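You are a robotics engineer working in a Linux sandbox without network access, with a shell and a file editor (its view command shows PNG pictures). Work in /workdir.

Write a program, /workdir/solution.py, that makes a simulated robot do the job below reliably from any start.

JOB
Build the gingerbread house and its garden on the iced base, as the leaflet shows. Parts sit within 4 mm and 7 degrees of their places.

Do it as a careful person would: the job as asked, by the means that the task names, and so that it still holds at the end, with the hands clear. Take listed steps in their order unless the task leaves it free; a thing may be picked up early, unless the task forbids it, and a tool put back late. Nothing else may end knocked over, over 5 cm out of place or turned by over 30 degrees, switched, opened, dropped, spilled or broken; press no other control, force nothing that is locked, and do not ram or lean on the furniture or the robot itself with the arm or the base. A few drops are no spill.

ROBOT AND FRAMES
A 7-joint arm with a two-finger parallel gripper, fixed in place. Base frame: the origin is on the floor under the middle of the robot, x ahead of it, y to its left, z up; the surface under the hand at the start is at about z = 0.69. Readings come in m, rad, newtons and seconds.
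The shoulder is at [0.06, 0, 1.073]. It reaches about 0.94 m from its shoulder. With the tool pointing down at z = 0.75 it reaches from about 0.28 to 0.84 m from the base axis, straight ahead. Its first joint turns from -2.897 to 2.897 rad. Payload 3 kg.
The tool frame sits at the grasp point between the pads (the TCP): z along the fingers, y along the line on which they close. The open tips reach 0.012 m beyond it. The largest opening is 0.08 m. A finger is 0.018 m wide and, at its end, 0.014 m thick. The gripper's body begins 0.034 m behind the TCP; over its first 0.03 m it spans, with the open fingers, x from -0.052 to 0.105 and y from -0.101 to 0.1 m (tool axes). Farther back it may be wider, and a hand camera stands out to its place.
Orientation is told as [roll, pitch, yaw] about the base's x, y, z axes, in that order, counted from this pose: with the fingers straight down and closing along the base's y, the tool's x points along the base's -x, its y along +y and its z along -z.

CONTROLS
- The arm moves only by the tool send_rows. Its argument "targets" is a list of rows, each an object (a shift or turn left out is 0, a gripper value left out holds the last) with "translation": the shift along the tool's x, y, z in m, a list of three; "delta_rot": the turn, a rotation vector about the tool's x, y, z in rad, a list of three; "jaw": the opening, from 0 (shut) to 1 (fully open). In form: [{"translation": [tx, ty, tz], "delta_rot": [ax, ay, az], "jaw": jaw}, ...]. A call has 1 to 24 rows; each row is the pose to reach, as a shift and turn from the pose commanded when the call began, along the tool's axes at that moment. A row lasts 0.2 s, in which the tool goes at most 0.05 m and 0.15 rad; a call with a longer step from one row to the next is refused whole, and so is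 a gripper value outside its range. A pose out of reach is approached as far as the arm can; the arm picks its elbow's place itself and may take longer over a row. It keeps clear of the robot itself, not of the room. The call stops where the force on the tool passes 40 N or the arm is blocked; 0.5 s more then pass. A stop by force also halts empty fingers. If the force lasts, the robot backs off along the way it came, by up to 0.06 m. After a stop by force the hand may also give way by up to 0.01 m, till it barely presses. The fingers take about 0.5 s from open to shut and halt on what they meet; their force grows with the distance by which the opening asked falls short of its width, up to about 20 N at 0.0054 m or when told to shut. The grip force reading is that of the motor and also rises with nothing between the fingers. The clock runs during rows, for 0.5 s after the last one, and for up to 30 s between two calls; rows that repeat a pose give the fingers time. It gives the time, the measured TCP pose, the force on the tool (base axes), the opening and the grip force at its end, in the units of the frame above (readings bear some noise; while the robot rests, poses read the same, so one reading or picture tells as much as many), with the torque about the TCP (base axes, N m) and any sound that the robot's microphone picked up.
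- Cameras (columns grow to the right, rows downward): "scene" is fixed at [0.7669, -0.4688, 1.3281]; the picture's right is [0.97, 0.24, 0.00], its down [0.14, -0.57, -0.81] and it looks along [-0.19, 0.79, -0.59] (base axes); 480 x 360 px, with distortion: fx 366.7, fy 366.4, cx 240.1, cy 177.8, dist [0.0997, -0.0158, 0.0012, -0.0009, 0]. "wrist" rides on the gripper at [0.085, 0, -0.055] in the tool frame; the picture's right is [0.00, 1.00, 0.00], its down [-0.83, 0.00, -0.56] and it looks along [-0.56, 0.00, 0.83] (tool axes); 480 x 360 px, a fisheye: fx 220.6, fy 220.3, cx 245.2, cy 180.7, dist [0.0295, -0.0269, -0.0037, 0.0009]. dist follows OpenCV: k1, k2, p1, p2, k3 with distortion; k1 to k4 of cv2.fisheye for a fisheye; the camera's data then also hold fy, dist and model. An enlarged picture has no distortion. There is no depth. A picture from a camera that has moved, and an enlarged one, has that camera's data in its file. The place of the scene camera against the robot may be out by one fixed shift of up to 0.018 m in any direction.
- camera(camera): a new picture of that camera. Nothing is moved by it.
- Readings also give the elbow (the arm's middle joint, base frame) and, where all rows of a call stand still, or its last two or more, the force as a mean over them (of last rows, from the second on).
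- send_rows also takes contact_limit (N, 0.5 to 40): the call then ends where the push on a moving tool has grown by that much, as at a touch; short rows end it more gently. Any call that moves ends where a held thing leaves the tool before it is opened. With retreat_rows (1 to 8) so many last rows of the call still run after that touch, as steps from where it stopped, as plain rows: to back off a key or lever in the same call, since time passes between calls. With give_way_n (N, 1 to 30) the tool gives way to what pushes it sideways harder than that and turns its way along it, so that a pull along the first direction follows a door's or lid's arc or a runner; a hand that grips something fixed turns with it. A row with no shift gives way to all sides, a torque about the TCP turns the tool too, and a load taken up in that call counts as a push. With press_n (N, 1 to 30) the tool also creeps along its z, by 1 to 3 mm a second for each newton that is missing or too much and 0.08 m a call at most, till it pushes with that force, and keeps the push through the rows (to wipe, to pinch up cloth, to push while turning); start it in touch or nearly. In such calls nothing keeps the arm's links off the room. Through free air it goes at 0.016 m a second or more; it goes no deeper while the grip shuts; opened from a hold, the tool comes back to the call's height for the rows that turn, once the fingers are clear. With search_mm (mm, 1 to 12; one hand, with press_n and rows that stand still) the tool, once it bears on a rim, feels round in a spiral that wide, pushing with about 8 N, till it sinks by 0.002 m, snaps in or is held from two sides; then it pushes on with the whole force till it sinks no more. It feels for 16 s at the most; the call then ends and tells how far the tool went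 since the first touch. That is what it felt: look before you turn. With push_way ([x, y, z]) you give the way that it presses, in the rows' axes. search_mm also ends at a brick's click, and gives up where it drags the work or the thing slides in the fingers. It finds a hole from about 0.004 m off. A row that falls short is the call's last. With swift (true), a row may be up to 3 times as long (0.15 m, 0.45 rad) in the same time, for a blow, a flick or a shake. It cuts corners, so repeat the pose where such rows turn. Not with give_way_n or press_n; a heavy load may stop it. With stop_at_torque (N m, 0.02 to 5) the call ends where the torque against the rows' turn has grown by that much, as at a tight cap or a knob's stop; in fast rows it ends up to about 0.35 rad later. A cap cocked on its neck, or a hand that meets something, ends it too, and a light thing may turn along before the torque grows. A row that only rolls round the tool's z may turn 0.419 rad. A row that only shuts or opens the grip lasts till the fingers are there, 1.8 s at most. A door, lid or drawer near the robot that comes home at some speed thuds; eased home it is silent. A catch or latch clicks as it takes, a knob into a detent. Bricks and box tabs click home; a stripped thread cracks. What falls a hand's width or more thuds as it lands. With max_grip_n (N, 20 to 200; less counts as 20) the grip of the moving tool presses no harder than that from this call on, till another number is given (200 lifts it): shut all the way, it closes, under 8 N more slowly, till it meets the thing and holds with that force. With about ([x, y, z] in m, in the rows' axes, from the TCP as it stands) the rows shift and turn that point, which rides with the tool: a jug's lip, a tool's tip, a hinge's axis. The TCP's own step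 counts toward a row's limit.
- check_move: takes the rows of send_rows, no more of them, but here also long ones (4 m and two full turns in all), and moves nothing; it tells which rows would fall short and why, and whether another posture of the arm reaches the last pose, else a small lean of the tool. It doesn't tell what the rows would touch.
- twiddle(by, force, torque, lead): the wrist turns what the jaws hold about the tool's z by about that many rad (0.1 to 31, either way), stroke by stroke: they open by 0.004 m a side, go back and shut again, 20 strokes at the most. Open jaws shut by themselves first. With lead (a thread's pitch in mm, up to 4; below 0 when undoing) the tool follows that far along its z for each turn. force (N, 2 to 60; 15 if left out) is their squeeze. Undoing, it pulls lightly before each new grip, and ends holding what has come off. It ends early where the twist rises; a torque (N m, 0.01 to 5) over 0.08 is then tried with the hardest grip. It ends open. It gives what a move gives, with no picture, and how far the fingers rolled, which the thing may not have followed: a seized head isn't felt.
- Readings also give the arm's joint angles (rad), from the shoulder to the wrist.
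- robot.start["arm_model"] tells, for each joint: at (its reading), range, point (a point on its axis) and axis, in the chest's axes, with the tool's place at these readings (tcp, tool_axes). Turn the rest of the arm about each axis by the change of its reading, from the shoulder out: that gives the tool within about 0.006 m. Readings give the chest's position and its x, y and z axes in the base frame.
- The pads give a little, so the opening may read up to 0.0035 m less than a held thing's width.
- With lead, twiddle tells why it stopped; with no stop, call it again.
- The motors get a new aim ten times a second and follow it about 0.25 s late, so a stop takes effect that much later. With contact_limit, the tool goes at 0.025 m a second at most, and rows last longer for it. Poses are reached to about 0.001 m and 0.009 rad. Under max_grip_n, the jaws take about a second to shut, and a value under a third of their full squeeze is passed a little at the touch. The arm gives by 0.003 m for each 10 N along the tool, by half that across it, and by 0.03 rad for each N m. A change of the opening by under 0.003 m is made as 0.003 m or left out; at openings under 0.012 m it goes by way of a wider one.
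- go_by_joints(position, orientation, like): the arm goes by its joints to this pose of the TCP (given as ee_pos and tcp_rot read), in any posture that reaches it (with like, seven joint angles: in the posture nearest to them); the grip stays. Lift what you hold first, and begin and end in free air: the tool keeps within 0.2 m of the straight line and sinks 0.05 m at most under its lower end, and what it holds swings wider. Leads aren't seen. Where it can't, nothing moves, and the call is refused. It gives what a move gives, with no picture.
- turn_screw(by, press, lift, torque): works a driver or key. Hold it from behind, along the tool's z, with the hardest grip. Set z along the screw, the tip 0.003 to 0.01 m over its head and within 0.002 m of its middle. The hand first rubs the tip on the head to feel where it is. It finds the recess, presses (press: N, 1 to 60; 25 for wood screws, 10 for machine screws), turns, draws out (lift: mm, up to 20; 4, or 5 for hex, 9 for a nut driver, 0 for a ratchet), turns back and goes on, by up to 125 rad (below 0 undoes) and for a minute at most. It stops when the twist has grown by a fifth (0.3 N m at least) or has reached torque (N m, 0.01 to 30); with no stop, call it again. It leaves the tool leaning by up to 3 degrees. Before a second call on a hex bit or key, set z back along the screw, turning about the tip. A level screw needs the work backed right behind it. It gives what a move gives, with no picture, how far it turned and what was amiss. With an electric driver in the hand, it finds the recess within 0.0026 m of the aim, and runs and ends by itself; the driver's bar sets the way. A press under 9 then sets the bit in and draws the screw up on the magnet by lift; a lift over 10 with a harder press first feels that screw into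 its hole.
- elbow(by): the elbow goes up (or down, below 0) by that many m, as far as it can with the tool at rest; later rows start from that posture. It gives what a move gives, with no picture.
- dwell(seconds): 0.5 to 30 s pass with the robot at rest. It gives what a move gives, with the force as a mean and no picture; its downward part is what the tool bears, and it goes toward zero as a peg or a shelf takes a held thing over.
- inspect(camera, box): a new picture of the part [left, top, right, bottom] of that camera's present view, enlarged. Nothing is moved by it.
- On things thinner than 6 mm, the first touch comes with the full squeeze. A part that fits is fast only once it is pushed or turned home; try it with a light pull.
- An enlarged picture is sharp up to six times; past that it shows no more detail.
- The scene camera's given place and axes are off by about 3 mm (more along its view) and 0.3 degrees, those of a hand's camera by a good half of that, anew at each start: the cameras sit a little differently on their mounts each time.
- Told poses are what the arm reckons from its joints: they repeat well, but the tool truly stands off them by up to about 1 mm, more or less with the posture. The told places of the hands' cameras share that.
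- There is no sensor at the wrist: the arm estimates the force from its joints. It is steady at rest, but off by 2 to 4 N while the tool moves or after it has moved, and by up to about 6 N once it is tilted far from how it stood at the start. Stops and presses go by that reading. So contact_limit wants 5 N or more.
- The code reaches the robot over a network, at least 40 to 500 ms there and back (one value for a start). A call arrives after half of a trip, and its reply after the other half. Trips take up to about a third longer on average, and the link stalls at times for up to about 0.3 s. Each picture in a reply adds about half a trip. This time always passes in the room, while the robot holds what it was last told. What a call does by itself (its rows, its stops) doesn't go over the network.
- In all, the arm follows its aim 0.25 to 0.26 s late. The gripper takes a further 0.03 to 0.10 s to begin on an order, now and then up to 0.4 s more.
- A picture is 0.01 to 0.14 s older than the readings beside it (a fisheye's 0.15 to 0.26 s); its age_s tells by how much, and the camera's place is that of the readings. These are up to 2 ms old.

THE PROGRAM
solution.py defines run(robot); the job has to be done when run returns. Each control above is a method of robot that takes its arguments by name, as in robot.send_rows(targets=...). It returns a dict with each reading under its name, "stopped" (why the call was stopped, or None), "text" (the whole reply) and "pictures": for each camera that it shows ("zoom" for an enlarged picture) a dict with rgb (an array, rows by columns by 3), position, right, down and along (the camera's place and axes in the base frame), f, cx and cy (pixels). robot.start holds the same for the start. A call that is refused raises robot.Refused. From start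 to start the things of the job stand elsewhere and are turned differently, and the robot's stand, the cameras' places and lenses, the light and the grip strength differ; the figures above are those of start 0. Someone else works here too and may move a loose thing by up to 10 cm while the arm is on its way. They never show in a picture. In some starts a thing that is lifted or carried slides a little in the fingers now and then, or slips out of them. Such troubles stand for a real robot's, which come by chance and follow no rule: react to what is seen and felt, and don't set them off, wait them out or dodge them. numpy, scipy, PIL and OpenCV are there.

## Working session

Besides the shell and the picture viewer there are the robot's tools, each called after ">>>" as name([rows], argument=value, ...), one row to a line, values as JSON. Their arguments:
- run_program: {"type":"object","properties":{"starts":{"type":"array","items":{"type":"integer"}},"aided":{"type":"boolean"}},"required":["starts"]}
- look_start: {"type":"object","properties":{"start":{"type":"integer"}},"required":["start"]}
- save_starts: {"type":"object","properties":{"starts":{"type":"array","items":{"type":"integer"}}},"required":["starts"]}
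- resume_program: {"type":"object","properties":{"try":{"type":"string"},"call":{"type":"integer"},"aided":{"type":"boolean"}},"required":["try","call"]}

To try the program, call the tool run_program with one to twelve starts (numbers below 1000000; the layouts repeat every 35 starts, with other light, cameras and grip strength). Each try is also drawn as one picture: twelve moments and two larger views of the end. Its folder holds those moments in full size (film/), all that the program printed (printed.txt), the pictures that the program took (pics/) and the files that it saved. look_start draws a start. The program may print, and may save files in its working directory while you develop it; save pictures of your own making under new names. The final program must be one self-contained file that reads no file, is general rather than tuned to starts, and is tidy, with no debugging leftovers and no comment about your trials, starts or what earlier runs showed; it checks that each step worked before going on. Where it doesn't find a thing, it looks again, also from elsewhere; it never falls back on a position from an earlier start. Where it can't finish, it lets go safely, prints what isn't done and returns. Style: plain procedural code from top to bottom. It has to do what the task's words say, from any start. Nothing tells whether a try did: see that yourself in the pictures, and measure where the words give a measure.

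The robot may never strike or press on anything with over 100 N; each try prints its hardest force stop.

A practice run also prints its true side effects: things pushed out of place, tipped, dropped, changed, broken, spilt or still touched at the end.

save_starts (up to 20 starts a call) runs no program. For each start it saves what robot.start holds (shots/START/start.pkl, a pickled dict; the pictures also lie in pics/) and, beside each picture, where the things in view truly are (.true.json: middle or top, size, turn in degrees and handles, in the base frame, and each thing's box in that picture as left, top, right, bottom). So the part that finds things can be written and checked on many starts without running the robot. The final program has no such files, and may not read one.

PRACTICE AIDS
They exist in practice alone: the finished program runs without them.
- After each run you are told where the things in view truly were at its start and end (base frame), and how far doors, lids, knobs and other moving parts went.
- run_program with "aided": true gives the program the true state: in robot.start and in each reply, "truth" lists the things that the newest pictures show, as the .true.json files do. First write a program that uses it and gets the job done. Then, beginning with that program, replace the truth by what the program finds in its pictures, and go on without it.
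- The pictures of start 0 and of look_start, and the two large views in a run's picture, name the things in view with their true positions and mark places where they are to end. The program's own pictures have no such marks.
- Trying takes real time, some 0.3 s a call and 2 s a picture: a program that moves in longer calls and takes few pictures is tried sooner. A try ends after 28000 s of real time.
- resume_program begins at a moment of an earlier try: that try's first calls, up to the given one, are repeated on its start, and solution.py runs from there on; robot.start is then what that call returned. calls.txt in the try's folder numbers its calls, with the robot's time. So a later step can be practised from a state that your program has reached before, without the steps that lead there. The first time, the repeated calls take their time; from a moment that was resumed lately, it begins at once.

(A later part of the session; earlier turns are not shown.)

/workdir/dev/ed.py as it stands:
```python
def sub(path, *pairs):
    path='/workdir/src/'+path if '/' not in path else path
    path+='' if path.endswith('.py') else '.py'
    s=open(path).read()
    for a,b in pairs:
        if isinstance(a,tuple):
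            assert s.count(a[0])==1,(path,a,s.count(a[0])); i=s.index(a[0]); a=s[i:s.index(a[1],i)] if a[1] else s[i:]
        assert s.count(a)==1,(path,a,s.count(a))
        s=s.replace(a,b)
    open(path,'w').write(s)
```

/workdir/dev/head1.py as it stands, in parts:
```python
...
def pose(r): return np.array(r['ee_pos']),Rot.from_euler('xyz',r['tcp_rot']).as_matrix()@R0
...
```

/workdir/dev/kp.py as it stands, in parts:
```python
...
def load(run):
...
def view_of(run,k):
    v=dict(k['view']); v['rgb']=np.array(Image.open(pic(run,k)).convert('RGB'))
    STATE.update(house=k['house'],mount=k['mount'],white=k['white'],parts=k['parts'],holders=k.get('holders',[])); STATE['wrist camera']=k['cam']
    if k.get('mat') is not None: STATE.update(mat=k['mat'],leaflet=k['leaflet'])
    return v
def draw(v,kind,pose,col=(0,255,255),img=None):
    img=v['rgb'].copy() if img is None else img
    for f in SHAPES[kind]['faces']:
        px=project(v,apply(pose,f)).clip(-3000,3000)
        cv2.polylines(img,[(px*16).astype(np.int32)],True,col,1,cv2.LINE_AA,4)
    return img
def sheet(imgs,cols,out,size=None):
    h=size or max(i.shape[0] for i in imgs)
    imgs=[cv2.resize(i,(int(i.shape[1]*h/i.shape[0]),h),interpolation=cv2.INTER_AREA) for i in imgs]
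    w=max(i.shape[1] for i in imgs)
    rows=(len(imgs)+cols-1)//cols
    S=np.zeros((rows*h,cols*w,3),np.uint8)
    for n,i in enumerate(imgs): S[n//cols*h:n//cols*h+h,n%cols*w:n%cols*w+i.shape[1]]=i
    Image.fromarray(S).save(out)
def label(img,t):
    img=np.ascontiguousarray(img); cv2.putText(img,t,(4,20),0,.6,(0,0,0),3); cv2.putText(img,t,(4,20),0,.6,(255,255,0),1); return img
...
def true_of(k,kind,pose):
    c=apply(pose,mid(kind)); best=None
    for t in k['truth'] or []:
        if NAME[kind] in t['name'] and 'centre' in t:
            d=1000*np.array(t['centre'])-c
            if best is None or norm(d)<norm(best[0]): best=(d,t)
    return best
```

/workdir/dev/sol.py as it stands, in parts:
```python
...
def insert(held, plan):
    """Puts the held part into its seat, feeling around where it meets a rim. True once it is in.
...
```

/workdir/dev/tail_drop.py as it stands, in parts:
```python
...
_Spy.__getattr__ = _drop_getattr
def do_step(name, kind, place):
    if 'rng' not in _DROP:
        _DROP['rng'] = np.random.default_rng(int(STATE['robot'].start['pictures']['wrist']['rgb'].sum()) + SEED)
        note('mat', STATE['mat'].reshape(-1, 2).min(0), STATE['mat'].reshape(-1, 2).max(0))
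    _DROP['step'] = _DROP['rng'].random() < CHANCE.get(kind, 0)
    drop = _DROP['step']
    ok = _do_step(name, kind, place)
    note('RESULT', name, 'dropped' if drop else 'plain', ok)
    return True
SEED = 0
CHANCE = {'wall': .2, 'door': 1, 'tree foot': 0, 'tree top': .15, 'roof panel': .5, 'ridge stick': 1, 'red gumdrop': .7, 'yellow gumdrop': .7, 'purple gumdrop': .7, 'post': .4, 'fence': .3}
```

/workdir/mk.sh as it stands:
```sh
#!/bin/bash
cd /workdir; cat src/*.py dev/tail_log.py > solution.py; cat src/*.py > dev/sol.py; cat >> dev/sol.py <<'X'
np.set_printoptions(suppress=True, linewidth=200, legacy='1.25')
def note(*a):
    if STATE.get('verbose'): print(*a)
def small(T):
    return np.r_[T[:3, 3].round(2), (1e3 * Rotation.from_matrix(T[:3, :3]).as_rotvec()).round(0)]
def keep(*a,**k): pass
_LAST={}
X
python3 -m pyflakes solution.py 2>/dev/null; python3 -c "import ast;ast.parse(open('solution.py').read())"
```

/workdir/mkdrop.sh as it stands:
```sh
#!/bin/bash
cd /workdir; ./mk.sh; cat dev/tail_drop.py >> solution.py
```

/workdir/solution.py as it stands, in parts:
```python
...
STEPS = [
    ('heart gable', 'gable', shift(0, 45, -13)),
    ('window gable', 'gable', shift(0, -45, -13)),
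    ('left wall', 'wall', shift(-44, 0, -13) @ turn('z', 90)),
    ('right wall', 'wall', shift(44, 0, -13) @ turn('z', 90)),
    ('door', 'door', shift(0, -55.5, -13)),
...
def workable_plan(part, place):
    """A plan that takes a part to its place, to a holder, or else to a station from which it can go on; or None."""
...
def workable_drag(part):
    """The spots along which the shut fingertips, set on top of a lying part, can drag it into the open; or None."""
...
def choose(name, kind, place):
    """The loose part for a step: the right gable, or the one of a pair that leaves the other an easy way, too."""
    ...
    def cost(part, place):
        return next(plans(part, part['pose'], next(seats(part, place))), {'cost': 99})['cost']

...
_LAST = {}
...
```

```bash
cd /workdir/dev; cat > e6.py <<'X'
from ed import sub
sub('g_job',
('''    """Drags a lying part that leaves no room for the fingers into the open, pressing lightly on its top."""
    spots = workable_drag(part)
    if spots is None: _LAST['noplan'] = 1
''','''    """Drags a lying part that leaves no room for the fingers into the open, pressing lightly on its top."""
    spots = workable_drag(part)
    part['stuck'] = spots is None
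'''),
('''        return min((loose, loose[::-1]), key=lambda pair: cost(pair[0], place) + cost(pair[1], twin))[0]
''','''        return min((loose, loose[::-1]),
                   key=lambda pair: (pair[0].get('stuck', False), cost(pair[0], place) + cost(pair[1], twin)))[0]
'''),
('''        if _LAST.pop('noplan', 0): return False
''',''),
('''        if part is not None and part['place'] is not None:
            return True
''','''        elif part.get('stuck'):
            part = choose(name, kind, place)
            if part.get('stuck'):
                return False
        if part is not None and part['place'] is not None:
            return True
'''),
('''    first = None if part['fallen'] else workable_plan(part, place)
''','''    first, part['stuck'] = None if part['fallen'] else workable_plan(part, place), False
'''),
)
X
python3 e6.py; cd ..; python3 - <<'X'
s=open('dev/tail_drop.py').read()
s=s[:s.index("CHANCE = {")]+"CHANCE = {'wall': .4, 'door': .6, 'tree foot': .5, 'tree top': .5}\nSTEPS = STEPS\n"
s=s.replace("def do_step(name, kind, place):\n","def do_step(name, kind, place):\n    if kind not in CHANCE and kind != 'gable': return False\n",1)
open('dev/tail_drop.py','w').write(s.replace("STEPS = STEPS\n",""))
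X
./mkdrop.sh; tail -16 solution.py; rm -rf dev/src_020; cp -r src dev/src_020
```

```text
        note('DROPPED in row', k)
        return dict(r, stopped='dropped')
    return dropping
_Spy.__getattr__ = _drop_getattr
def do_step(name, kind, place):
    if kind not in CHANCE and kind != 'gable': return False
    if 'rng' not in _DROP:
        _DROP['rng'] = np.random.default_rng(int(STATE['robot'].start['pictures']['wrist']['rgb'].sum()) + SEED)
        note('mat', STATE['mat'].reshape(-1, 2).min(0), STATE['mat'].reshape(-1, 2).max(0))
    _DROP['step'] = _DROP['rng'].random() < CHANCE.get(kind, 0)
    drop = _DROP['step']
    ok = _do_step(name, kind, place)
    note('RESULT', name, 'dropped' if drop else 'plain', ok)
    return True
SEED = 0
CHANCE = {'wall': .4, 'door': .6, 'tree foot': .5, 'tree top': .5}
```

>>> run_program(starts=[70,71,72,73,74,75,76,77,78,79,80,87], aided=true)

```text
start 70: the program ran to its end; ended at 917 s after 646 calls; force stops 0; side effects: none; picture: runs/020_start70/film.png
truly, at the start (base frame, m): heart gable middle [0.402, 0.579, 0.762], turned -45.0 degrees; window gable middle [0.434, 0.441, 0.762], turned -45.0 degrees; house wall middle [0.307, 0.484, 0.736], turned -45.0 degrees; fence piece middle [0.257, 0.434, 0.724], turned -45.0 degrees; tree foot middle [0.788, 0.208, 0.736], turned -45.0 degrees; house wall middle [0.374, 0.381, 0.736], turned -45.0 degrees; fence piece middle [0.328, 0.335, 0.724], turned -45.0 degrees; tree foot middle [0.851, 0.144, 0.736], turned -45.0 degrees; chocolate door middle [0.505, 0.498, 0.731], turned -45.0 degrees; tree top middle [0.742, 0.162, 0.739], turned -45.0 degrees; candy post middle [0.911, 0.084, 0.737], turned -45.0 degrees; roof panel middle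 [0.664, 0.077, 0.714], turned -45.0 degrees; tree top middle [0.805, 0.098, 0.739], turned -45.0 degrees; candy post middle [0.865, 0.038, 0.737], turned -45.0 degrees; roof panel middle [0.745, -0.004, 0.714], turned -45.0 degrees; red gumdrop middle [0.515, 0.063, 0.716], turned -45.0 degrees
truly, at the end (base frame, m): heart gable middle [0.604, 0.307, 0.767], turned -45.0 degrees; window gable middle [0.54, 0.243, 0.767], turned -45.0 degrees; house wall middle [0.541, 0.306, 0.741], turned 45.0 degrees; fence piece middle [0.257, 0.434, 0.724], turned -45.0 degrees; tree foot middle [0.654, 0.215, 0.741], turned -45.0 degrees; house wall middle [0.603, 0.244, 0.741], turned -135.0 degrees; fence piece middle [0.328, 0.335, 0.724], turned -45.0 degrees; tree foot middle [0.512, 0.357, 0.741], turned -45.0 degrees; chocolate door middle [0.533, 0.236, 0.736], turned -45.0 degrees; tree top middle [0.654, 0.215, 0.757], turned -135.0 degrees; candy post middle [0.911, 0.084, 0.737], turned -45.0 degrees; roof panel middle [0.664, 0.077, 0.714], turned -45.0 degrees; tree top middle [0.512, 0.357, 0.757], turned 45.0 degrees; candy post middle [0.865, 0.038, 0.737], turned -45.0 degrees; roof panel middle [0.745, -0.004, 0.714], turned -45.0 degrees; red gumdrop middle [0.515, 0.063, 0.716], turned -45.0 degrees
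Not done: left roof panel, right roof panel, ridge stick, red gumdrop, yellow gumdrop, purple gumdrop, left post, right post, left fence, right fence

start 71: the program ran to its end; ended at 3533 s after 2480 calls; force stops 0; side effects: none; picture: runs/020_start71/film.png
truly, at the start (base frame, m): heart gable middle [0.594, 0.025, 0.762], turned -90.0 degrees; window gable middle [0.519, -0.095, 0.762], turned -90.0 degrees; house wall middle [0.459, 0.025, 0.736], turned -90.0 degrees; fence piece middle [0.389, 0.025, 0.724], turned -90.0 degrees; tree foot middle [0.604, -0.51, 0.736], turned -90.0 degrees; house wall middle [0.434, -0.095, 0.736], turned -90.0 degrees; fence piece middle [0.369, -0.095, 0.724], turned -90.0 degrees; tree foot middle [0.604, -0.6, 0.736], turned -90.0 degrees; chocolate door middle [0.609, -0.105, 0.731], turned -90.0 degrees; tree top middle [0.539, -0.51, 0.739], turned -90.0 degrees; candy post middle [0.604, -0.685, 0.737], turned -90.0 degrees; roof panel middle [0.424, -0.515, 0.714], turned -90.0 degrees; tree top middle [0.539, -0.6, 0.739], turned -90.0 degrees; candy post middle [0.539, -0.685, 0.737], turned -90.0 degrees; roof panel middle [0.424, -0.63, 0.714], turned -90.0 degrees; red gumdrop middle [0.309, -0.42, 0.716], turned -90.0 degrees
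truly, at the end (base frame, m): heart gable middle [0.546, -0.304, 0.767], turned -89.0 degrees; window gable middle [0.455, -0.305, 0.767], turned -89.0 degrees; house wall middle [0.5, -0.261, 0.741], turned -179.0 degrees; fence piece middle [0.389, 0.025, 0.724], turned -90.0 degrees; tree foot middle [0.517, -0.386, 0.741], turned 91.0 degrees; house wall middle [0.501, -0.347, 0.741], turned -179.0 degrees; fence piece middle [0.369, -0.095, 0.724], turned -90.0 degrees; tree foot middle [0.515, -0.201, 0.738], turned -89.0 degrees; chocolate door middle [0.445, -0.305, 0.736], turned 90.0 degrees; tree top middle [0.517, -0.413, 0.757], turned 178.0 degrees; candy post middle [0.604, -0.685, 0.737], turned -90.0 degrees; roof panel middle [0.415, -0.518, 0.714], turned -86.0 degrees; tree top middle [0.492, -0.447, 0.719], turned 14.0 degrees; candy post middle [0.539, -0.685, 0.737], turned -90.0 degrees; roof panel middle [0.424, -0.63, 0.714], turned -90.0 degrees; red gumdrop middle [0.309, -0.42, 0.716], turned -90.0 degrees
Not done: left roof panel, right roof panel, ridge stick, red gumdrop, yellow gumdrop, purple gumdrop, left post, right post, left fence, right fence

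start 72: the program ran to its end; ended at 700 s after 501 calls; force stops 0; side effects: none; picture: runs/020_start72/film.png
truly, at the start (base frame, m): heart gable middle [0.367, 0.544, 0.762], turned -45.0 degrees; window gable middle [0.399, 0.406, 0.762], turned -45.0 degrees; house wall middle [0.272, 0.448, 0.736], turned -45.0 degrees; fence piece middle [0.222, 0.399, 0.724], turned -45.0 degrees; tree foot middle [0.752, 0.173, 0.736], turned -45.0 degrees; house wall middle [0.339, 0.346, 0.736], turned -45.0 degrees; fence piece middle [0.293, 0.3, 0.724], turned -45.0 degrees; tree foot middle [0.816, 0.109, 0.736], turned -45.0 degrees; chocolate door middle [0.47, 0.462, 0.731], turned -45.0 degrees; tree top middle [0.706, 0.127, 0.739], turned -45.0 degrees; candy post middle [0.876, 0.049, 0.737], turned -45.0 degrees; roof panel middle [0.629, 0.042, 0.714], turned -45.0 degrees; tree top middle [0.77, 0.063, 0.739], turned -45.0 degrees; candy post middle [0.83, 0.003, 0.737], turned -45.0 degrees; roof panel middle [0.71, -0.04, 0.714], turned -45.0 degrees; red gumdrop middle [0.48, 0.028, 0.716], turned -45.0 degrees
truly, at the end (base frame, m): heart gable middle [0.568, 0.271, 0.767], turned -45.0 degrees; window gable middle [0.505, 0.208, 0.767], turned -45.0 degrees; house wall middle [0.567, 0.209, 0.741], turned -135.0 degrees; fence piece middle [0.222, 0.399, 0.724], turned -45.0 degrees; tree foot middle [0.618, 0.179, 0.741], turned -45.0 degrees; house wall middle [0.506, 0.27, 0.741], turned -135.0 degrees; fence piece middle [0.293, 0.3, 0.724], turned -45.0 degrees; tree foot middle [0.476, 0.321, 0.741], turned -45.0 degrees; chocolate door middle [0.497, 0.2, 0.736], turned -45.0 degrees; tree top middle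 [0.618, 0.179, 0.757], turned -135.0 degrees; candy post middle [0.876, 0.049, 0.737], turned -45.0 degrees; roof panel middle [0.629, 0.042, 0.714], turned -45.0 degrees; tree top middle [0.476, 0.321, 0.757], turned -135.0 degrees; candy post middle [0.83, 0.003, 0.737], turned -45.0 degrees; roof panel middle [0.71, -0.04, 0.714], turned -45.0 degrees; red gumdrop middle [0.48, 0.028, 0.716], turned -45.0 degrees
Not done: left roof panel, right roof panel, ridge stick, red gumdrop, yellow gumdrop, purple gumdrop, left post, right post, left fence, right fence

start 73: the program ran to its end; ended at 1139 s after 709 calls; force stops 0; side effects: none; picture: runs/020_start73/film.png
truly, at the start (base frame, m): heart gable middle [0.367, 0.614, 0.762], turned -45.0 degrees; window gable middle [0.399, 0.477, 0.762], turned -45.0 degrees; house wall middle [0.272, 0.519, 0.736], turned -45.0 degrees; fence piece middle [0.222, 0.47, 0.724], turned -45.0 degrees; tree foot middle [0.752, 0.243, 0.736], turned -45.0 degrees; house wall middle [0.339, 0.416, 0.736], turned -45.0 degrees; fence piece middle [0.293, 0.371, 0.724], turned -45.0 degrees; tree foot middle [0.816, 0.18, 0.736], turned -45.0 degrees; chocolate door middle [0.47, 0.533, 0.731], turned -45.0 degrees; tree top middle [0.706, 0.197, 0.739], turned -45.0 degrees; candy post middle [0.876, 0.12, 0.737], turned -45.0 degrees; roof panel middle [0.629, 0.112, 0.714], turned -45.0 degrees; tree top middle [0.77, 0.134, 0.739], turned -45.0 degrees; candy post middle [0.83, 0.074, 0.737], turned -45.0 degrees; roof panel middle [0.71, 0.031, 0.714], turned -45.0 degrees; red gumdrop middle [0.48, 0.098, 0.716], turned -45.0 degrees
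truly, at the end (base frame, m): heart gable middle [0.569, 0.343, 0.767], turned -45.0 degrees; window gable middle [0.505, 0.278, 0.767], turned -45.0 degrees; house wall middle [0.568, 0.28, 0.741], turned -135.0 degrees; fence piece middle [0.222, 0.47, 0.724], turned -45.0 degrees; tree foot middle [0.618, 0.251, 0.741], turned -45.0 degrees; house wall middle [0.505, 0.342, 0.741], turned -135.0 degrees; fence piece middle [0.293, 0.371, 0.724], turned -45.0 degrees; tree foot middle [0.477, 0.392, 0.741], turned -45.0 degrees; chocolate door middle [0.497, 0.272, 0.736], turned 135.0 degrees; tree top middle [0.624, 0.179, 0.71], turned 109.0 degrees; candy post middle [0.876, 0.12, 0.737], turned -45.0 degrees; roof panel middle [0.629, 0.112, 0.714], turned -45.0 degrees; tree top middle [0.477, 0.393, 0.757], turned -135.0 degrees; candy post middle [0.83, 0.074, 0.737], turned -45.0 degrees; roof panel middle [0.71, 0.031, 0.714], turned -45.0 degrees; red gumdrop middle [0.48, 0.098, 0.716], turned -45.0 degrees
Not done: left roof panel, right roof panel, ridge stick, red gumdrop, yellow gumdrop, purple gumdrop, left post, right post, left fence, right fence

start 74: the program ran to its end; ended at 2332 s after 1722 calls; force stops 3, the hardest at 40 N; side effects: none; picture: runs/020_start74/film.png
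truly, at the start (base frame, m): heart gable middle [0.594, 0.075, 0.762], turned -90.0 degrees; window gable middle [0.519, -0.045, 0.762], turned -90.0 degrees; house wall middle [0.459, 0.075, 0.736], turned -90.0 degrees; fence piece middle [0.389, 0.075, 0.724], turned -90.0 degrees; tree foot middle [0.604, -0.46, 0.736], turned -90.0 degrees; house wall middle [0.434, -0.045, 0.736], turned -90.0 degrees; fence piece middle [0.369, -0.045, 0.724], turned -90.0 degrees; tree foot middle [0.604, -0.55, 0.736], turned -90.0 degrees; chocolate door middle [0.609, -0.055, 0.731], turned -90.0 degrees; tree top middle [0.539, -0.46, 0.739], turned -90.0 degrees; candy post middle [0.604, -0.635, 0.737], turned -90.0 degrees; roof panel middle [0.424, -0.465, 0.714], turned -90.0 degrees; tree top middle [0.539, -0.55, 0.739], turned -90.0 degrees; candy post middle [0.539, -0.635, 0.737], turned -90.0 degrees; roof panel middle [0.424, -0.58, 0.714], turned -90.0 degrees; red gumdrop middle [0.309, -0.37, 0.716], turned -90.0 degrees
truly, at the end (base frame, m): heart gable middle [0.544, -0.26, 0.767], turned -90.0 degrees; window gable middle [0.454, -0.26, 0.767], turned -90.0 degrees; house wall middle [0.59, -0.01, 0.712], turned 21.0 degrees; fence piece middle [0.389, 0.075, 0.724], turned -90.0 degrees; tree foot middle [0.514, -0.36, 0.741], turned -90.0 degrees; house wall middle [0.499, -0.216, 0.741], turned -180.0 degrees; fence piece middle [0.369, -0.045, 0.724], turned -90.0 degrees; tree foot middle [0.46, -0.347, 0.723], turned 110.0 degrees; chocolate door middle [0.444, -0.26, 0.736], turned -90.0 degrees; tree top middle [0.514, -0.36, 0.757], turned 178.0 degrees; candy post middle [0.604, -0.635, 0.737], turned -90.0 degrees; roof panel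 middle [0.424, -0.465, 0.714], turned -90.0 degrees; tree top middle [0.514, -0.159, 0.757], turned 0.0 degrees; candy post middle [0.539, -0.635, 0.737], turned -90.0 degrees; roof panel middle [0.424, -0.58, 0.714], turned -90.0 degrees; red gumdrop middle [0.309, -0.37, 0.716], turned -90.0 degrees
Not done: left roof panel, right roof panel, ridge stick, red gumdrop, yellow gumdrop, purple gumdrop, left post, right post, left fence, right fence

start 75: the program ran to its end; ended at 948 s after 607 calls; force stops 1, the hardest at 40 N; side effects: none; picture: runs/020_start75/film.png
truly, at the start (base frame, m): heart gable middle [0.402, 0.579, 0.762], turned -45.0 degrees; window gable middle [0.434, 0.441, 0.762], turned -45.0 degrees; house wall middle [0.307, 0.484, 0.736], turned -45.0 degrees; fence piece middle [0.257, 0.434, 0.724], turned -45.0 degrees; tree foot middle [0.788, 0.208, 0.736], turned -45.0 degrees; house wall middle [0.374, 0.381, 0.736], turned -45.0 degrees; fence piece middle [0.328, 0.335, 0.724], turned -45.0 degrees; tree foot middle [0.851, 0.144, 0.736], turned -45.0 degrees; chocolate door middle [0.505, 0.498, 0.731], turned -45.0 degrees; tree top middle [0.742, 0.162, 0.739], turned -45.0 degrees; candy post middle [0.911, 0.084, 0.737], turned -45.0 degrees; roof panel middle [0.664, 0.077, 0.714], turned -45.0 degrees; tree top middle [0.805, 0.098, 0.739], turned -45.0 degrees; candy post middle [0.865, 0.038, 0.737], turned -45.0 degrees; roof panel middle [0.745, -0.004, 0.714], turned -45.0 degrees; red gumdrop middle [0.515, 0.063, 0.716], turned -45.0 degrees
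truly, at the end (base frame, m): heart gable middle [0.604, 0.308, 0.767], turned -45.0 degrees; window gable middle [0.54, 0.243, 0.767], turned -45.0 degrees; house wall middle [0.603, 0.244, 0.741], turned -135.0 degrees; fence piece middle [0.257, 0.434, 0.724], turned -45.0 degrees; tree foot middle [0.512, 0.357, 0.741], turned -45.0 degrees; house wall middle [0.541, 0.306, 0.741], turned -135.0 degrees; fence piece middle [0.328, 0.335, 0.724], turned -45.0 degrees; tree foot middle [0.734, 0.205, 0.712], turned -106.0 degrees; chocolate door middle [0.56, 0.497, 0.705], turned -74.0 degrees; tree top middle [0.512, 0.357, 0.757], turned -135.0 degrees; candy post middle [0.911, 0.084, 0.737], turned -45.0 degrees; roof panel middle [0.664, 0.077, 0.714], turned -45.0 degrees; tree top middle [0.653, 0.215, 0.757], turned -135.0 degrees; candy post middle [0.865, 0.038, 0.737], turned -45.0 degrees; roof panel middle [0.745, -0.004, 0.714], turned -45.0 degrees; red gumdrop middle [0.515, 0.063, 0.716], turned -45.0 degrees
Not done: left roof panel, right roof panel, ridge stick, red gumdrop, yellow gumdrop, purple gumdrop, left post, right post, left fence, right fence

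start 76: the program ran to its end; ended at 3045 s after 2271 calls; force stops 0; side effects: none; picture: runs/020_start76/film.png
truly, at the start (base frame, m): heart gable middle [0.367, 0.544, 0.762], turned -45.0 degrees; window gable middle [0.399, 0.406, 0.762], turned -45.0 degrees; house wall middle [0.271, 0.448, 0.736], turned -45.0 degrees; fence piece middle [0.222, 0.399, 0.724], turned -45.0 degrees; tree foot middle [0.752, 0.173, 0.736], turned -45.0 degrees; house wall middle [0.339, 0.346, 0.736], turned -45.0 degrees; fence piece middle [0.293, 0.3, 0.724], turned -45.0 degrees; tree foot middle [0.816, 0.109, 0.736], turned -45.0 degrees; chocolate door middle [0.469, 0.463, 0.731], turned -45.0 degrees; tree top middle [0.706, 0.127, 0.739], turned -45.0 degrees; candy post middle [0.876, 0.049, 0.737], turned -45.0 degrees; roof panel middle [0.629, 0.042, 0.714], turned -45.0 degrees; tree top middle [0.77, 0.063, 0.739], turned -45.0 degrees; candy post middle [0.83, 0.003, 0.737], turned -45.0 degrees; roof panel middle [0.71, -0.039, 0.714], turned -45.0 degrees; red gumdrop middle [0.48, 0.028, 0.716], turned -45.0 degrees
truly, at the end (base frame, m): heart gable middle [0.569, 0.272, 0.767], turned -45.0 degrees; window gable middle [0.505, 0.208, 0.767], turned -45.0 degrees; house wall middle [0.506, 0.271, 0.741], turned -135.0 degrees; fence piece middle [0.222, 0.399, 0.724], turned -45.0 degrees; tree foot middle [0.618, 0.18, 0.741], turned -45.0 degrees; house wall middle [0.62, 0.107, 0.723], turned -179.0 degrees; fence piece middle [0.293, 0.3, 0.724], turned -45.0 degrees; tree foot middle [0.803, 0.084, 0.715], turned 55.0 degrees; chocolate door middle [0.498, 0.201, 0.736], turned 134.0 degrees; tree top middle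 [0.683, 0.113, 0.715], turned -94.0 degrees; candy post middle [0.878, 0.047, 0.737], turned -44.0 degrees; roof panel middle [0.623, 0.036, 0.714], turned -42.0 degrees; tree top middle [0.478, 0.322, 0.757], turned -135.0 degrees; candy post middle [0.83, 0.003, 0.737], turned -45.0 degrees; roof panel middle [0.71, -0.039, 0.714], turned -45.0 degrees; red gumdrop middle [0.48, 0.028, 0.716], turned -45.0 degrees
Not done: left roof panel, right roof panel, ridge stick, red gumdrop, yellow gumdrop, purple gumdrop, left post, right post, left fence, right fence

start 77: the program ran to its end; ended at 1388 s after 871 calls; force stops 0; side effects: none; picture: runs/020_start77/film.png
truly, at the start (base frame, m): heart gable middle [0.594, 0.075, 0.762], turned -90.0 degrees; window gable middle [0.519, -0.045, 0.762], turned -90.0 degrees; house wall middle [0.459, 0.075, 0.736], turned -90.0 degrees; fence piece middle [0.389, 0.075, 0.724], turned -90.0 degrees; tree foot middle [0.604, -0.46, 0.736], turned -90.0 degrees; house wall middle [0.434, -0.045, 0.736], turned -90.0 degrees; fence piece middle [0.369, -0.045, 0.724], turned -90.0 degrees; tree foot middle [0.604, -0.55, 0.736], turned -90.0 degrees; chocolate door middle [0.609, -0.055, 0.731], turned -90.0 degrees; tree top middle [0.539, -0.46, 0.739], turned -90.0 degrees; candy post middle [0.604, -0.635, 0.737], turned -90.0 degrees; roof panel middle [0.424, -0.465, 0.714], turned -90.0 degrees; tree top middle [0.539, -0.55, 0.739], turned -90.0 degrees; candy post middle [0.539, -0.635, 0.737], turned -90.0 degrees; roof panel middle [0.424, -0.58, 0.714], turned -90.0 degrees; red gumdrop middle [0.309, -0.37, 0.716], turned -90.0 degrees
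truly, at the end (base frame, m): heart gable middle [0.544, -0.26, 0.767], turned -90.0 degrees; window gable middle [0.454, -0.26, 0.767], turned -90.0 degrees; house wall middle [0.499, -0.216, 0.741], turned -180.0 degrees; fence piece middle [0.389, 0.075, 0.724], turned -90.0 degrees; tree foot middle [0.514, -0.36, 0.741], turned -90.0 degrees; house wall middle [0.499, -0.304, 0.741], turned 0.0 degrees; fence piece middle [0.772, 0.052, 0.712], turned 3.0 degrees; tree foot middle [0.514, -0.16, 0.741], turned -90.0 degrees; chocolate door middle [0.443, -0.26, 0.736], turned -89.0 degrees; tree top middle [0.514, -0.161, 0.757], turned -180.0 degrees; candy post middle [0.604, -0.635, 0.737], turned -90.0 degrees; roof panel middle [0.424, -0.465, 0.714], turned -90.0 degrees; tree top middle [0.623, -0.301, 0.705], turned 119.0 degrees; candy post middle [0.539, -0.635, 0.737], turned -90.0 degrees; roof panel middle [0.424, -0.58, 0.714], turned -90.0 degrees; red gumdrop middle [0.309, -0.37, 0.716], turned -90.0 degrees
Not done: left roof panel, right roof panel, ridge stick, red gumdrop, yellow gumdrop, purple gumdrop, left post, right post, left fence, right fence

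start 78: the program ran to its end; ended at 862 s after 601 calls; force stops 0; side effects: none; picture: runs/020_start78/film.png
truly, at the start (base frame, m): heart gable middle [0.438, 0.473, 0.762], turned -45.0 degrees; window gable middle [0.47, 0.335, 0.762], turned -45.0 degrees; house wall middle [0.342, 0.378, 0.736], turned -45.0 degrees; fence piece middle [0.293, 0.328, 0.724], turned -45.0 degrees; tree foot middle [0.823, 0.102, 0.736], turned -45.0 degrees; house wall middle [0.409, 0.275, 0.736], turned -45.0 degrees; fence piece middle [0.363, 0.229, 0.724], turned -45.0 degrees; tree foot middle [0.887, 0.038, 0.736], turned -45.0 degrees; chocolate door middle [0.54, 0.392, 0.731], turned -45.0 degrees; tree top middle [0.777, 0.056, 0.739], turned -45.0 degrees; candy post middle [0.947, -0.022, 0.737], turned -45.0 degrees; roof panel middle [0.699, -0.029, 0.714], turned -45.0 degrees; tree top middle [0.841, -0.008, 0.739], turned -45.0 degrees; candy post middle [0.901, -0.068, 0.737], turned -45.0 degrees; roof panel middle [0.781, -0.11, 0.714], turned -45.0 degrees; red gumdrop middle [0.551, -0.043, 0.716], turned -45.0 degrees
truly, at the end (base frame, m): heart gable middle [0.639, 0.201, 0.767], turned -45.0 degrees; window gable middle [0.576, 0.137, 0.767], turned -45.0 degrees; house wall middle [0.639, 0.138, 0.741], turned -135.0 degrees; fence piece middle [0.293, 0.328, 0.724], turned -45.0 degrees; tree foot middle [0.689, 0.109, 0.741], turned -43.0 degrees; house wall middle [0.577, 0.2, 0.741], turned -135.0 degrees; fence piece middle [0.363, 0.229, 0.724], turned -45.0 degrees; tree foot middle [0.548, 0.251, 0.741], turned -45.0 degrees; chocolate door middle [0.568, 0.13, 0.736], turned -44.0 degrees; tree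 top middle [0.548, 0.25, 0.757], turned -135.0 degrees; candy post middle [0.947, -0.022, 0.737], turned -45.0 degrees; roof panel middle [0.703, -0.033, 0.714], turned -50.0 degrees; tree top middle [0.709, 0.071, 0.719], turned 43.0 degrees; candy post middle [0.901, -0.068, 0.737], turned -45.0 degrees; roof panel middle [0.781, -0.11, 0.714], turned -45.0 degrees; red gumdrop middle [0.551, -0.043, 0.716], turned -45.0 degrees
Not done: left roof panel, right roof panel, ridge stick, red gumdrop, yellow gumdrop, purple gumdrop, left post, right post, left fence, right fence

start 79: the program ran to its end; ended at 919 s after 544 calls; force stops 0; side effects: none; picture: runs/020_start79/film.png
truly, at the start (base frame, m): heart gable middle [0.508, -0.332, 0.762], turned -135.0 degrees; window gable middle [0.371, -0.363, 0.762], turned -135.0 degrees; house wall middle [0.413, -0.236, 0.736], turned -135.0 degrees; fence piece middle [0.363, -0.187, 0.724], turned -135.0 degrees; tree foot middle [0.137, -0.717, 0.736], turned -135.0 degrees; house wall middle [0.31, -0.303, 0.736], turned -135.0 degrees; fence piece middle [0.264, -0.257, 0.724], turned -135.0 degrees; tree foot middle [0.074, -0.781, 0.736], turned -135.0 degrees; chocolate door middle [0.427, -0.434, 0.731], turned -135.0 degrees; tree top middle [0.091, -0.671, 0.739], turned -135.0 degrees; candy post middle [0.013, -0.841, 0.737], turned -135.0 degrees; roof panel middle [0.006, -0.593, 0.714], turned -135.0 degrees; tree top middle [0.028, -0.735, 0.739], turned -135.0 degrees; candy post middle [-0.033, -0.795, 0.737], turned -135.0 degrees; roof panel middle [-0.075, -0.675, 0.714], turned -135.0 degrees; red gumdrop middle [-0.008, -0.445, 0.716], turned -135.0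 degrees
truly, at the end (base frame, m): heart gable middle [0.236, -0.533, 0.767], turned -135.0 degrees; window gable middle [0.172, -0.469, 0.767], turned -135.0 degrees; house wall middle [0.174, -0.533, 0.741], turned 135.0 degrees; fence piece middle [0.363, -0.187, 0.724], turned -135.0 degrees; tree foot middle [0.144, -0.582, 0.741], turned -135.0 degrees; house wall middle [0.235, -0.47, 0.741], turned 135.0 degrees; fence piece middle [0.264, -0.257, 0.724], turned -135.0 degrees; tree foot middle [0.286, -0.441, 0.741], turned -135.0 degrees; chocolate door middle [0.165, -0.462, 0.736], turned -135.0 degrees; tree top middle [0.286, -0.442, 0.757], turned 135.0 degrees; candy post middle [0.013, -0.841, 0.737], turned -135.0 degrees; roof panel middle [0.006, -0.593, 0.714], turned -135.0 degrees; tree top middle [0.144, -0.582, 0.757], turned 136.0 degrees; candy post middle [-0.033, -0.795, 0.737], turned -135.0 degrees; roof panel middle [-0.075, -0.675, 0.714], turned -135.0 degrees; red gumdrop middle [-0.008, -0.445, 0.716], turned -135.0 degrees
Not done: left roof panel, right roof panel, ridge stick, red gumdrop, yellow gumdrop, purple gumdrop, left post, right post, left fence, right fence

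start 80: the program ran to its end; ended at 2536 s after 1444 calls; force stops 2, the hardest at 40 N; side effects: none; picture: runs/020_start80/film.png
truly, at the start (base frame, m): heart gable middle [0.402, 0.579, 0.762], turned -45.0 degrees; window gable middle [0.434, 0.441, 0.762], turned -45.0 degrees; house wall middle [0.307, 0.484, 0.736], turned -45.0 degrees; fence piece middle [0.257, 0.434, 0.724], turned -45.0 degrees; tree foot middle [0.788, 0.208, 0.736], turned -45.0 degrees; house wall middle [0.374, 0.381, 0.736], turned -45.0 degrees; fence piece middle [0.328, 0.335, 0.724], turned -45.0 degrees; tree foot middle [0.851, 0.144, 0.736], turned -45.0 degrees; chocolate door middle [0.505, 0.498, 0.731], turned -45.0 degrees; tree top middle [0.742, 0.162, 0.739], turned -45.0 degrees; candy post middle [0.911, 0.084, 0.737], turned -45.0 degrees; roof panel middle [0.664, 0.077, 0.714], turned -45.0 degrees; tree top middle [0.805, 0.098, 0.739], turned -45.0 degrees; candy post middle [0.865, 0.038, 0.737], turned -45.0 degrees; roof panel middle [0.745, -0.004, 0.714], turned -45.0 degrees; red gumdrop middle [0.515, 0.063, 0.716], turned -45.0 degrees
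truly, at the end (base frame, m): heart gable middle [0.604, 0.307, 0.767], turned -45.0 degrees; window gable middle [0.54, 0.243, 0.767], turned -45.0 degrees; house wall middle [0.541, 0.306, 0.741], turned -135.0 degrees; fence piece middle [0.258, 0.435, 0.724], turned -45.0 degrees; tree foot middle [0.654, 0.215, 0.741], turned -45.0 degrees; house wall middle [0.603, 0.244, 0.74], turned 45.0 degrees; fence piece middle [0.428, 0.413, 0.712], turned 126.0 degrees; tree foot middle [0.588, 0.009, 0.705], turned -158.0 degrees; chocolate door middle [0.533, 0.236, 0.736], turned -45.0 degrees; tree top middle [0.511, 0.355, 0.757], turned -135.0 degrees; candy post middle [0.912, 0.084, 0.737], turned -45.0 degrees; roof panel middle [0.666, 0.079, 0.714], turned -45.0 degrees; tree top middle [0.58, 0.429, 0.705], turned -7.0 degrees; candy post middle [0.866, 0.038, 0.737], turned -45.0 degrees; roof panel middle [0.745, -0.004, 0.714], turned -45.0 degrees; red gumdrop middle [0.516, 0.063, 0.716], turned -45.0 degrees
Not done: left roof panel, right roof panel, ridge stick, red gumdrop, yellow gumdrop, purple gumdrop, left post, right post, left fence, right fence

start 87: the program ran to its end; ended at 995 s after 710 calls; force stops 0; side effects: none; picture: runs/020_start87/film.png
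truly, at the start (base frame, m): heart gable middle [0.402, 0.508, 0.762], turned -45.0 degrees; window gable middle [0.434, 0.371, 0.762], turned -45.0 degrees; house wall middle [0.307, 0.413, 0.736], turned -45.0 degrees; fence piece middle [0.257, 0.363, 0.724], turned -45.0 degrees; tree foot middle [0.788, 0.137, 0.736], turned -45.0 degrees; house wall middle [0.374, 0.31, 0.736], turned -45.0 degrees; fence piece middle [0.328, 0.264, 0.724], turned -45.0 degrees; tree foot middle [0.851, 0.074, 0.736], turned -45.0 degrees; chocolate door middle [0.505, 0.427, 0.731], turned -45.0 degrees; tree top middle [0.742, 0.091, 0.739], turned -45.0 degrees; candy post middle [0.911, 0.013, 0.737], turned -45.0 degrees; roof panel middle [0.664, 0.006, 0.714], turned -45.0 degrees; tree top middle [0.805, 0.028, 0.739], turned -45.0 degrees; candy post middle [0.865, -0.033, 0.737], turned -45.0 degrees; roof panel middle [0.745, -0.075, 0.714], turned -45.0 degrees; red gumdrop middle [0.515, -0.008, 0.716], turned -45.0 degrees
truly, at the end (base frame, m): heart gable middle [0.604, 0.237, 0.767], turned -45.0 degrees; window gable middle [0.54, 0.173, 0.767], turned -45.0 degrees; house wall middle [0.541, 0.236, 0.741], turned 45.0 degrees; fence piece middle [0.257, 0.363, 0.724], turned -45.0 degrees; tree foot middle [0.654, 0.144, 0.741], turned -45.0 degrees; house wall middle [0.603, 0.174, 0.741], turned -135.0 degrees; fence piece middle [0.328, 0.264, 0.724], turned -45.0 degrees; tree foot middle [0.512, 0.286, 0.741], turned -45.0 degrees; chocolate door middle [0.533, 0.165, 0.736], turned -45.0 degrees; tree top middle [0.512, 0.286, 0.757], turned -135.0 degrees; candy post middle [0.911, 0.013, 0.737], turned -45.0 degrees; roof panel middle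 [0.664, 0.006, 0.714], turned -45.0 degrees; tree top middle [0.654, 0.145, 0.757], turned -135.0 degrees; candy post middle [0.865, -0.033, 0.737], turned -45.0 degrees; roof panel middle [0.745, -0.075, 0.714], turned -45.0 degrees; red gumdrop middle [0.515, -0.008, 0.716], turned -45.0 degrees
Not done: left roof panel, right roof panel, ridge stick, red gumdrop, yellow gumdrop, purple gumdrop, left post, right post, left fence, right fence
```

```bash
cd /workdir; cat > dev/drops.py <<'X'
import sys,re,glob
for run in sorted(glob.glob('/workdir/runs/%s_*'%sys.argv[1])):
    ev=[];nop=False
    for l in open(run+'/log.txt'):
        w=l.split()
        if l.startswith('DROPPED'): ev.append('DROP')
        elif l.startswith('found'):
            n=[float(x) for x in re.findall(r'-?\d+\.?\d*',l)]; ev.append('found(%d,%d,%d|%s)'%(*n[3:],'xyz'[max(range(3),key=lambda i:abs(n[i]))]))
        elif l.startswith('grip'): ev.append('g%.0f'%float(l.split(']')[1].split()[0]))
        elif l.startswith('PICK FAILED'): ev.append('PF')
        elif l.startswith('dragged'): ev.append('drag')
        elif l.startswith('drags 0'): ev.append('nodrag')
        elif l.startswith('NOT IN'): ev.append('NI')
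        elif l.startswith('SET ASIDE'): ev.append('aside')
        elif l.startswith('STRAIGHTEN'): ev.append('str')
        elif 'passed 40' in l or '40 N' in l: ev.append('F40')
        elif l.startswith('look') and max(float(x) for x in re.findall(r'\d\.\d+',l.split(']')[0]))<=.45: ev.append('gone')
        elif l.startswith('RESULT'):
            if 'dropped' in l or 'False' in l or len(ev)>1: print(run.split('start')[1],' '.join(w[1:-2]),w[-1],' '.join(ev)[:230])
            ev=[]
X
python3 dev/drops.py 020
```

```text
70 left wall True g7 DROP found(-249,-28,-14|y) g66 g7 g7
70 right wall True g6 DROP found(-99,-37,1|z) g6
71 door True g27 DROP gone found(0,-72,2|y) g26
71 left tree foot False g6 DROP gone found(-148,15,-13|z) gone gone found(-149,15,-14|z) g5 found(-96,15,-5|z) gone gone found(-95,15,-6|z) gone found(-95,15,-6|z) g5 gone found(-96,14,-6|z)
71 right tree foot True g5 DROP gone found(171,15,-17|z) g5 NI NI g5 NI NI g5 NI NI g4 gone found(113,16,0|z) g4 found(98,14,-10|z)
71 left tree top False g6 DROP found(206,36,-18|z) g5 found(-97,14,15|z) g5 found(-96,14,15|z) g4 found(-97,15,14|z) g4 found(-96,14,15|z) g4 found(-96,15,15|z)
71 right tree top False g5 DROP found(295,34,-18|z) g5 gone found(171,14,-17|y) g0 PF g0 PF g0 PF g0 PF g0 PF nodrag g4 found(113,15,0|z)
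72 left tree top True g5 DROP found(-100,15,0|z)
72 right tree top True g5 DROP found(194,38,-10|z) g5
73 right wall True g7 DROP found(-316,-38,-7|z) g6
73 door True g27 DROP found(-204,112,-2|y) g27 g27 g27
73 left tree top True g5 DROP found(291,41,-18|z) g5
73 right tree top False g6 DROP gone found(170,2,-6|y) nodrag
74 left wall True g7 DROP gone found(-219,104,-4|y) nodrag g7
74 right wall False nodrag
74 door True g27 NI NI g27 NI NI g26 NI NI g26
74 left tree foot False g6 DROP gone found(-99,13,1|y) g65 F40 g12 PF gone found(81,-38,1|y) g0 PF gone found(71,5,0|y) F40 F40 F40 drag
74 right tree foot True g6 F40
74 left tree top True g5 DROP found(290,41,-16|z) g5
74 right tree top True g5 DROP found(83,-15,-18|z) gone gone found(202,41,-18|z) g5
75 right wall True g8 DROP found(-334,-40,-18|z) g7
75 door False g27 DROP found(-179,124,-16|y) F40
75 left tree foot True g6 DROP found(204,84,-18|z) F40 drag gone found(193,82,-6|y) nodrag g6
75 right tree foot False nodrag
76 right wall False g7 DROP gone found(129,11,7|y) nodrag
76 door True str str g27 DROP gone found(145,196,-1|z) gone found(16,5,18|x) drag g5 g27
76 left tree foot False g5 found(323,105,-12|z) g4 NI gone found(325,105,-15|z) g4 NI g4 NI NI gone found(328,107,-15|z) g4 NI NI g4 NI gone
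76 left tree top True g6 found(290,40,-18|z) g5
76 right tree top False g5 DROP found(199,36,-5|y) g0 PF gone found(185,22,-10|y) g0 PF gone found(338,116,-18|z) g4 NI NI found(270,72,-7|y) gone found(269,71,-8|y)
77 right wall True g7 DROP found(-215,-59,-4|y) PF PF PF PF PF PF g72 g71 g7 g7
77 door True g27 DROP found(-3,-78,2|z) g27
77 left tree top True g5 DROP found(24,157,-17|y) g5
77 right tree top False 
78 door True g27 DROP found(-204,110,-18|z) g27
78 right tree top False g6 DROP gone found(164,-2,-17|y) g0 PF g1 PF nodrag
79 left tree foot True g5 DROP found(290,105,-18|z) g5
79 left tree top True g6 DROP found(200,41,-18|z) g5
79 right tree top True g6 DROP found(100,15,0|z)
80 left wall True g7 DROP found(-210,-54,-8|y) PF PF PF g72 g70 gone found(-244,-37,-6|y) nodrag g7
80 right wall True g64 DROP found(-87,-52,1|y) g64 g7 g7
80 door True g27 DROP found(-149,64,-18|z) gone found(-150,65,-18|z) gone found(-150,65,-18|z) gone found(-150,65,-18|z) gone found(-150,65,-18|z) g27 g27
80 left tree foot False g6 DROP gone found(-111,14,1|y) g64 g0 PF gone found(178,-148,-18|y) drag F40 g0 PF gone found(185,-148,-16|y) F40 drag F40 g0 PF
80 right tree foot True g6 DROP found(95,23,-7|z) g6 F40
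80 left tree top True g5 DROP gone found(-125,144,-17|y) g6
80 right tree top False 
87 left wall True g7 DROP found(-59,-1,0|z) g7 g7
87 right wall True g7 DROP gone found(49,0,1|z) g7 g7
87 door True g27 DROP found(-205,111,-17|z) g27
87 right tree top True g6 DROP found(291,40,-18|z) g6
```

```bash
cd /workdir; for r in 74 75 80; do echo == $r; grep -n -B2 -A1 -e '40 N' runs/020_start$r/log.txt | grep -v -e unw -e '^--' -e 'no plan' | cut -c1-170 | head -14; done; grep -m2 -h '40 N' runs/020_start75/log.txt | cut -c1-500
```

```text
== 74
511-plan 1 14.0 [5.5 4.3] 43 [ 0. 13. 33.] [ 406. -338.  736.   -0.  -33.   -0.] [447. -45. 735.  -0.  57.   0.] STATION
512-there 0.95 182
513:  #1255 send_rows: stopped in row 1: the force on the tool passed its limit at  {'mean force': [-0.73, -0.07, 5.4], 'stops so far': '1, the hardest at 40 N'}
514-grip [-0.16  0.23 -0.34  2.   -0.    0.  ] 12.3 [-0.656, 0.543, -0.126, 2.327, 1.93, 0.475, -2.615]
571-drags 55
572:  #1381 send_rows: stopped in row 20: the force on the tool passed its limit at {'stops so far': '2, the hardest at 40 N'}
573-===== left tree foot 10 1778.8
598-drags 55
599:  #1402 send_rows: stopped in row 19: the force on the tool passed its limit at {'stops so far': '3, the hardest at 40 N'}
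600-===== left tree foot 11 1844.9
625-drags 56
626:  #1424 send_rows: stopped in row 10: the force on the tool changed by as much  {'stops so far': '3, the hardest at 40 N'}
627-dragged [ 473. -338.  741. -105.   42.    0.] [ 455. -354.  741.  -70.   42.    0.] [ 455. -354.  740.  -70.   42.    0.] [1.3, 1.3, 9.7]
637-carried 5.5 [-0.803, 0.557, 0.124, 2.093, -0.134, 0.497, -2.15]
== 75
113:  #331 send_rows: stopped in row 24: the force on the tool passed its limit at {'stops so far': '1, the hardest at 40 N'}
114-look 3 [0.84, 0.61] [  -0.01    5.16   -0.     54.      7.   -130.  ]
189-drags 23
190:  #393 send_rows: stopped in row 10: the force on the tool changed by as much  {'stops so far': '1, the hardest at 40 N'}
191-dragged [774. 191. 780.  60.  -0.   0.] [750. 199. 780. -10.  -0.   0.] [750. 198. 781. -10.  -0.  -0.] [-0.1, -4.6, 6.8]
== 80
504-plan 1 12.5 [5.2 4.4] 43 [ 0. 13. 33.] [604. -12. 718. 101. -29.  -0.] [384. 390. 735.  45.  61.   0.] STATION
505-there 0.94 188
506:  #1106 send_rows: stopped in row 1: the force on the tool passed its limit at  {'mean force': [-0.45, -1.69, 6.18], 'stops so far': '1, the hardest at 40 N'}
507-grip [ 0.51  0.19 -0.26  4.    3.   -2.  ] 0.0 [-0.098, 0.726, -0.021, 1.991, 0.766, 0.744, -2.536]
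547-drags 41
548:  #1166 send_rows: stopped in row 10: the force on the tool changed by as much  {'stops so far': '1, the hardest at 40 N'}
549-dragged [606.  11. 720.   0.  -0.   0.] [594. -11. 720.   0.  -0.   0.] [595. -11. 720.  -0.  -0.   0.] [1.6, 2.9, 8.2]
558-plan 1 12.6 [5.2 4.4] 43 [ 0. 13. 33.] [594. -14. 718. 107. -29.  -0.] [384. 390. 735.  45.  61.   0.] STATION
559-there 0.93 181
560:  #1196 send_rows: stopped in row 1: the force on the tool passed its limit at  {'mean force': [-0.72, -1.73, 6.56], 'stops so far': '2, the hardest at 40 N'}
561-grip [0.03 0.15 0.58 4.   0.   2.  ] 0.0 [-0.084, 0.721, -0.042, 1.997, 0.728, 0.782, -2.599]
588-carried 5.6 [0.309, 0.677, 0.04, 1.878, -0.051, 0.585, -1.976]
589-base [ 0.63  0.09  0.    0.   -0.    1.  ] 196 219
590:  #1280 send_rows: stopped in row 14: the force on the tool changed by as much  {'stops so far': '2, the hardest at 40 N'}
  #331 send_rows: stopped in row 24: the force on the tool passed its limit at {'stops so far': '1, the hardest at 40 N'}
  #393 send_rows: stopped in row 10: the force on the tool changed by as much  {'stops so far': '1, the hardest at 40 N'}
```

```bash
cd /workdir; cat > dev/t34.py <<'X'
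import sys; sys.path.insert(0,'/workdir/dev')
from kp import *
ims=[]
for spec in sys.argv[2:]:
    run,lo,hi=spec.split(':')
    run='020_start'+run if '_' not in run else run
    for k in load(run):
        if int(lo)<=k['call']<=int(hi) and k['label'] in sys.argv[1].split(','):
            v=view_of(run,k); pose=v['tool']@k['held'] if 'held' in k else k.get('pose',k.get('target'))
            im=draw(v,k['kind'],pose) if k['label']!='gripped' and pose is not None else v['rgb'].copy()
            r=true_of(k,k['kind'],pose) if pose is not None else None
            if r: print(run[-2:],k['call'],k['label'],'err',r[0].round(1),'true tilt',r[1]['tilt'],'est',round(np.degrees(np.arccos(pose[2,2]))),'ny',pose[2,1].round(2))
            ims.append(label(im,run[-2:]+' '+k['label'][:4]+' %d'%k['call']))
sheet(ims,min(len(ims),5),'/tmp/a.png',270)
X
grep -n -e '^grip' runs/020_start{71,76,78}/log.txt | grep '] 0\.\|] 1\.' | cut -c1-70 | head -4 >/dev/null; python3 - <<'X'
import sys; sys.path.insert(0,'/workdir/dev')
from kp import *
for r in (71,74,76,78,80):
    print(r,[(k['call'],k['kind'][:8],round(k['view']['gap'])) for k in load('020_start%d'%r) if k['label']=='gripped' and k['view']['gap']<3])
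X
python3 dev/t34.py pregrasp,gripped 74:1248:1258 80:1100:1108
```

```text
71 [(2247, 'tree top', 0), (2276, 'tree top', 0), (2304, 'tree top', 0), (2336, 'tree top', 0), (2366, 'tree top', 0)]
74 [(1323, 'tree foo', 0)]
76 [(1807, 'tree top', 0), (1873, 'tree top', 0)]
78 [(518, 'tree top', 0), (549, 'tree top', 1)]
80 [(1017, 'tree foo', 0), (1107, 'tree foo', 0), (1197, 'tree foo', 0)]
74 1252 pregrasp err [-1.1 -0.6  0.4] true tilt 90 est 90 ny 1.0
74 1256 gripped err [22.6 -0.9 -3.5] true tilt 90 est 90 ny 1.0
80 1100 pregrasp err [0.3 0.4 0.3] true tilt 90 est 90 ny 1.0
80 1107 gripped err [ 1.4 21.8 -4.8] true tilt 90 est 90 ny 1.0
```

View /tmp/a.png

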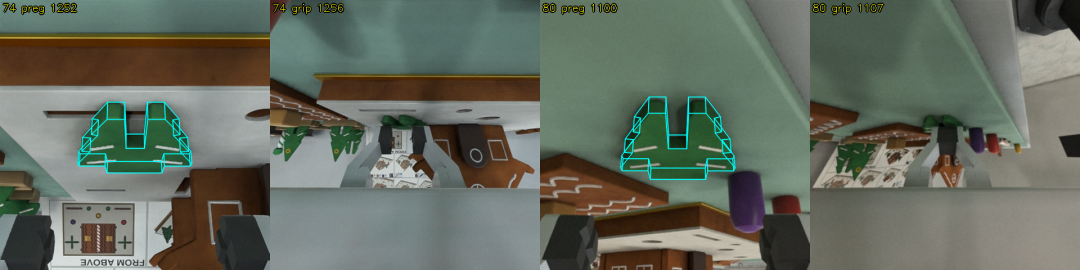

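```bash
cd /workdir; sed -n '1379,1382p' runs/020_start74/calls.txt | cut -c1-260; sed -n '330,332p' runs/020_start75/calls.txt | cut -c1-260; sed -n '105,120p' runs/020_start75/log.txt | cut -c1-130; ls runs/020_start75
```

```text
1379 1741.8 s elbow
1380 1771.8 s check_move
1381 1778.8 s send_rows
1382 1780.8 s send_rows
330 442.9 s check_move
331 448.3 s send_rows
332 450.9 s send_rows
===== door 1 391.6
unwind [ 0.33  0.27  0.31  2.37 -0.71 -0.   -2.61] [ 489.  398. 1060.] [-0.183, -0.086, 0.942, 2.356, 0.248, 0.321, -3.368]
unwound [ 368.  286. 1073.] [0.728, -0.389, 0.019, 2.475, 0.009, 1.052, -0.789]
door [0.91, 0.86, 0.62, 0.36, 0.25, 0.25, 0.23, 0.21]
found [[-0.02  1.    0.01]] [-179.  124.  -16.]
===== door 2 417.9
unwind [ 0.67  0.42  0.47  2.05 -1.    1.02 -0.88] [ 386.  480. 1060.] [0.623, 0.155, 0.545, 1.972, -0.747, 1.204, -1.169]
unwound [ 296.  347. 1073.] [0.955, -0.389, 0.017, 2.475, 0.005, 1.054, -0.787]
  #331 send_rows: stopped in row 24: the force on the tool passed its limit at {'stops so far': '1, the hardest at 40 N'}
look 3 [0.84, 0.61] [  -0.01    5.16   -0.     54.      7.   -130.  ]
unwind [ 0.84  0.94  0.14  1.35 -0.71  1.1  -0.95] [ 538.  525. 1061.] [0.831, 0.627, 0.199, 1.227, -0.613, 1.48, -1.178]
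unwound [ 342.  310. 1073.] [0.84, -0.389, -0.005, 2.473, -0.005, 1.056, -0.78]
no plan 0
no plan 0
no plan 0
no plan 0
calls.txt
film
film.png
keep.pkl
log.txt
pics
printed.txt
solution.py
```

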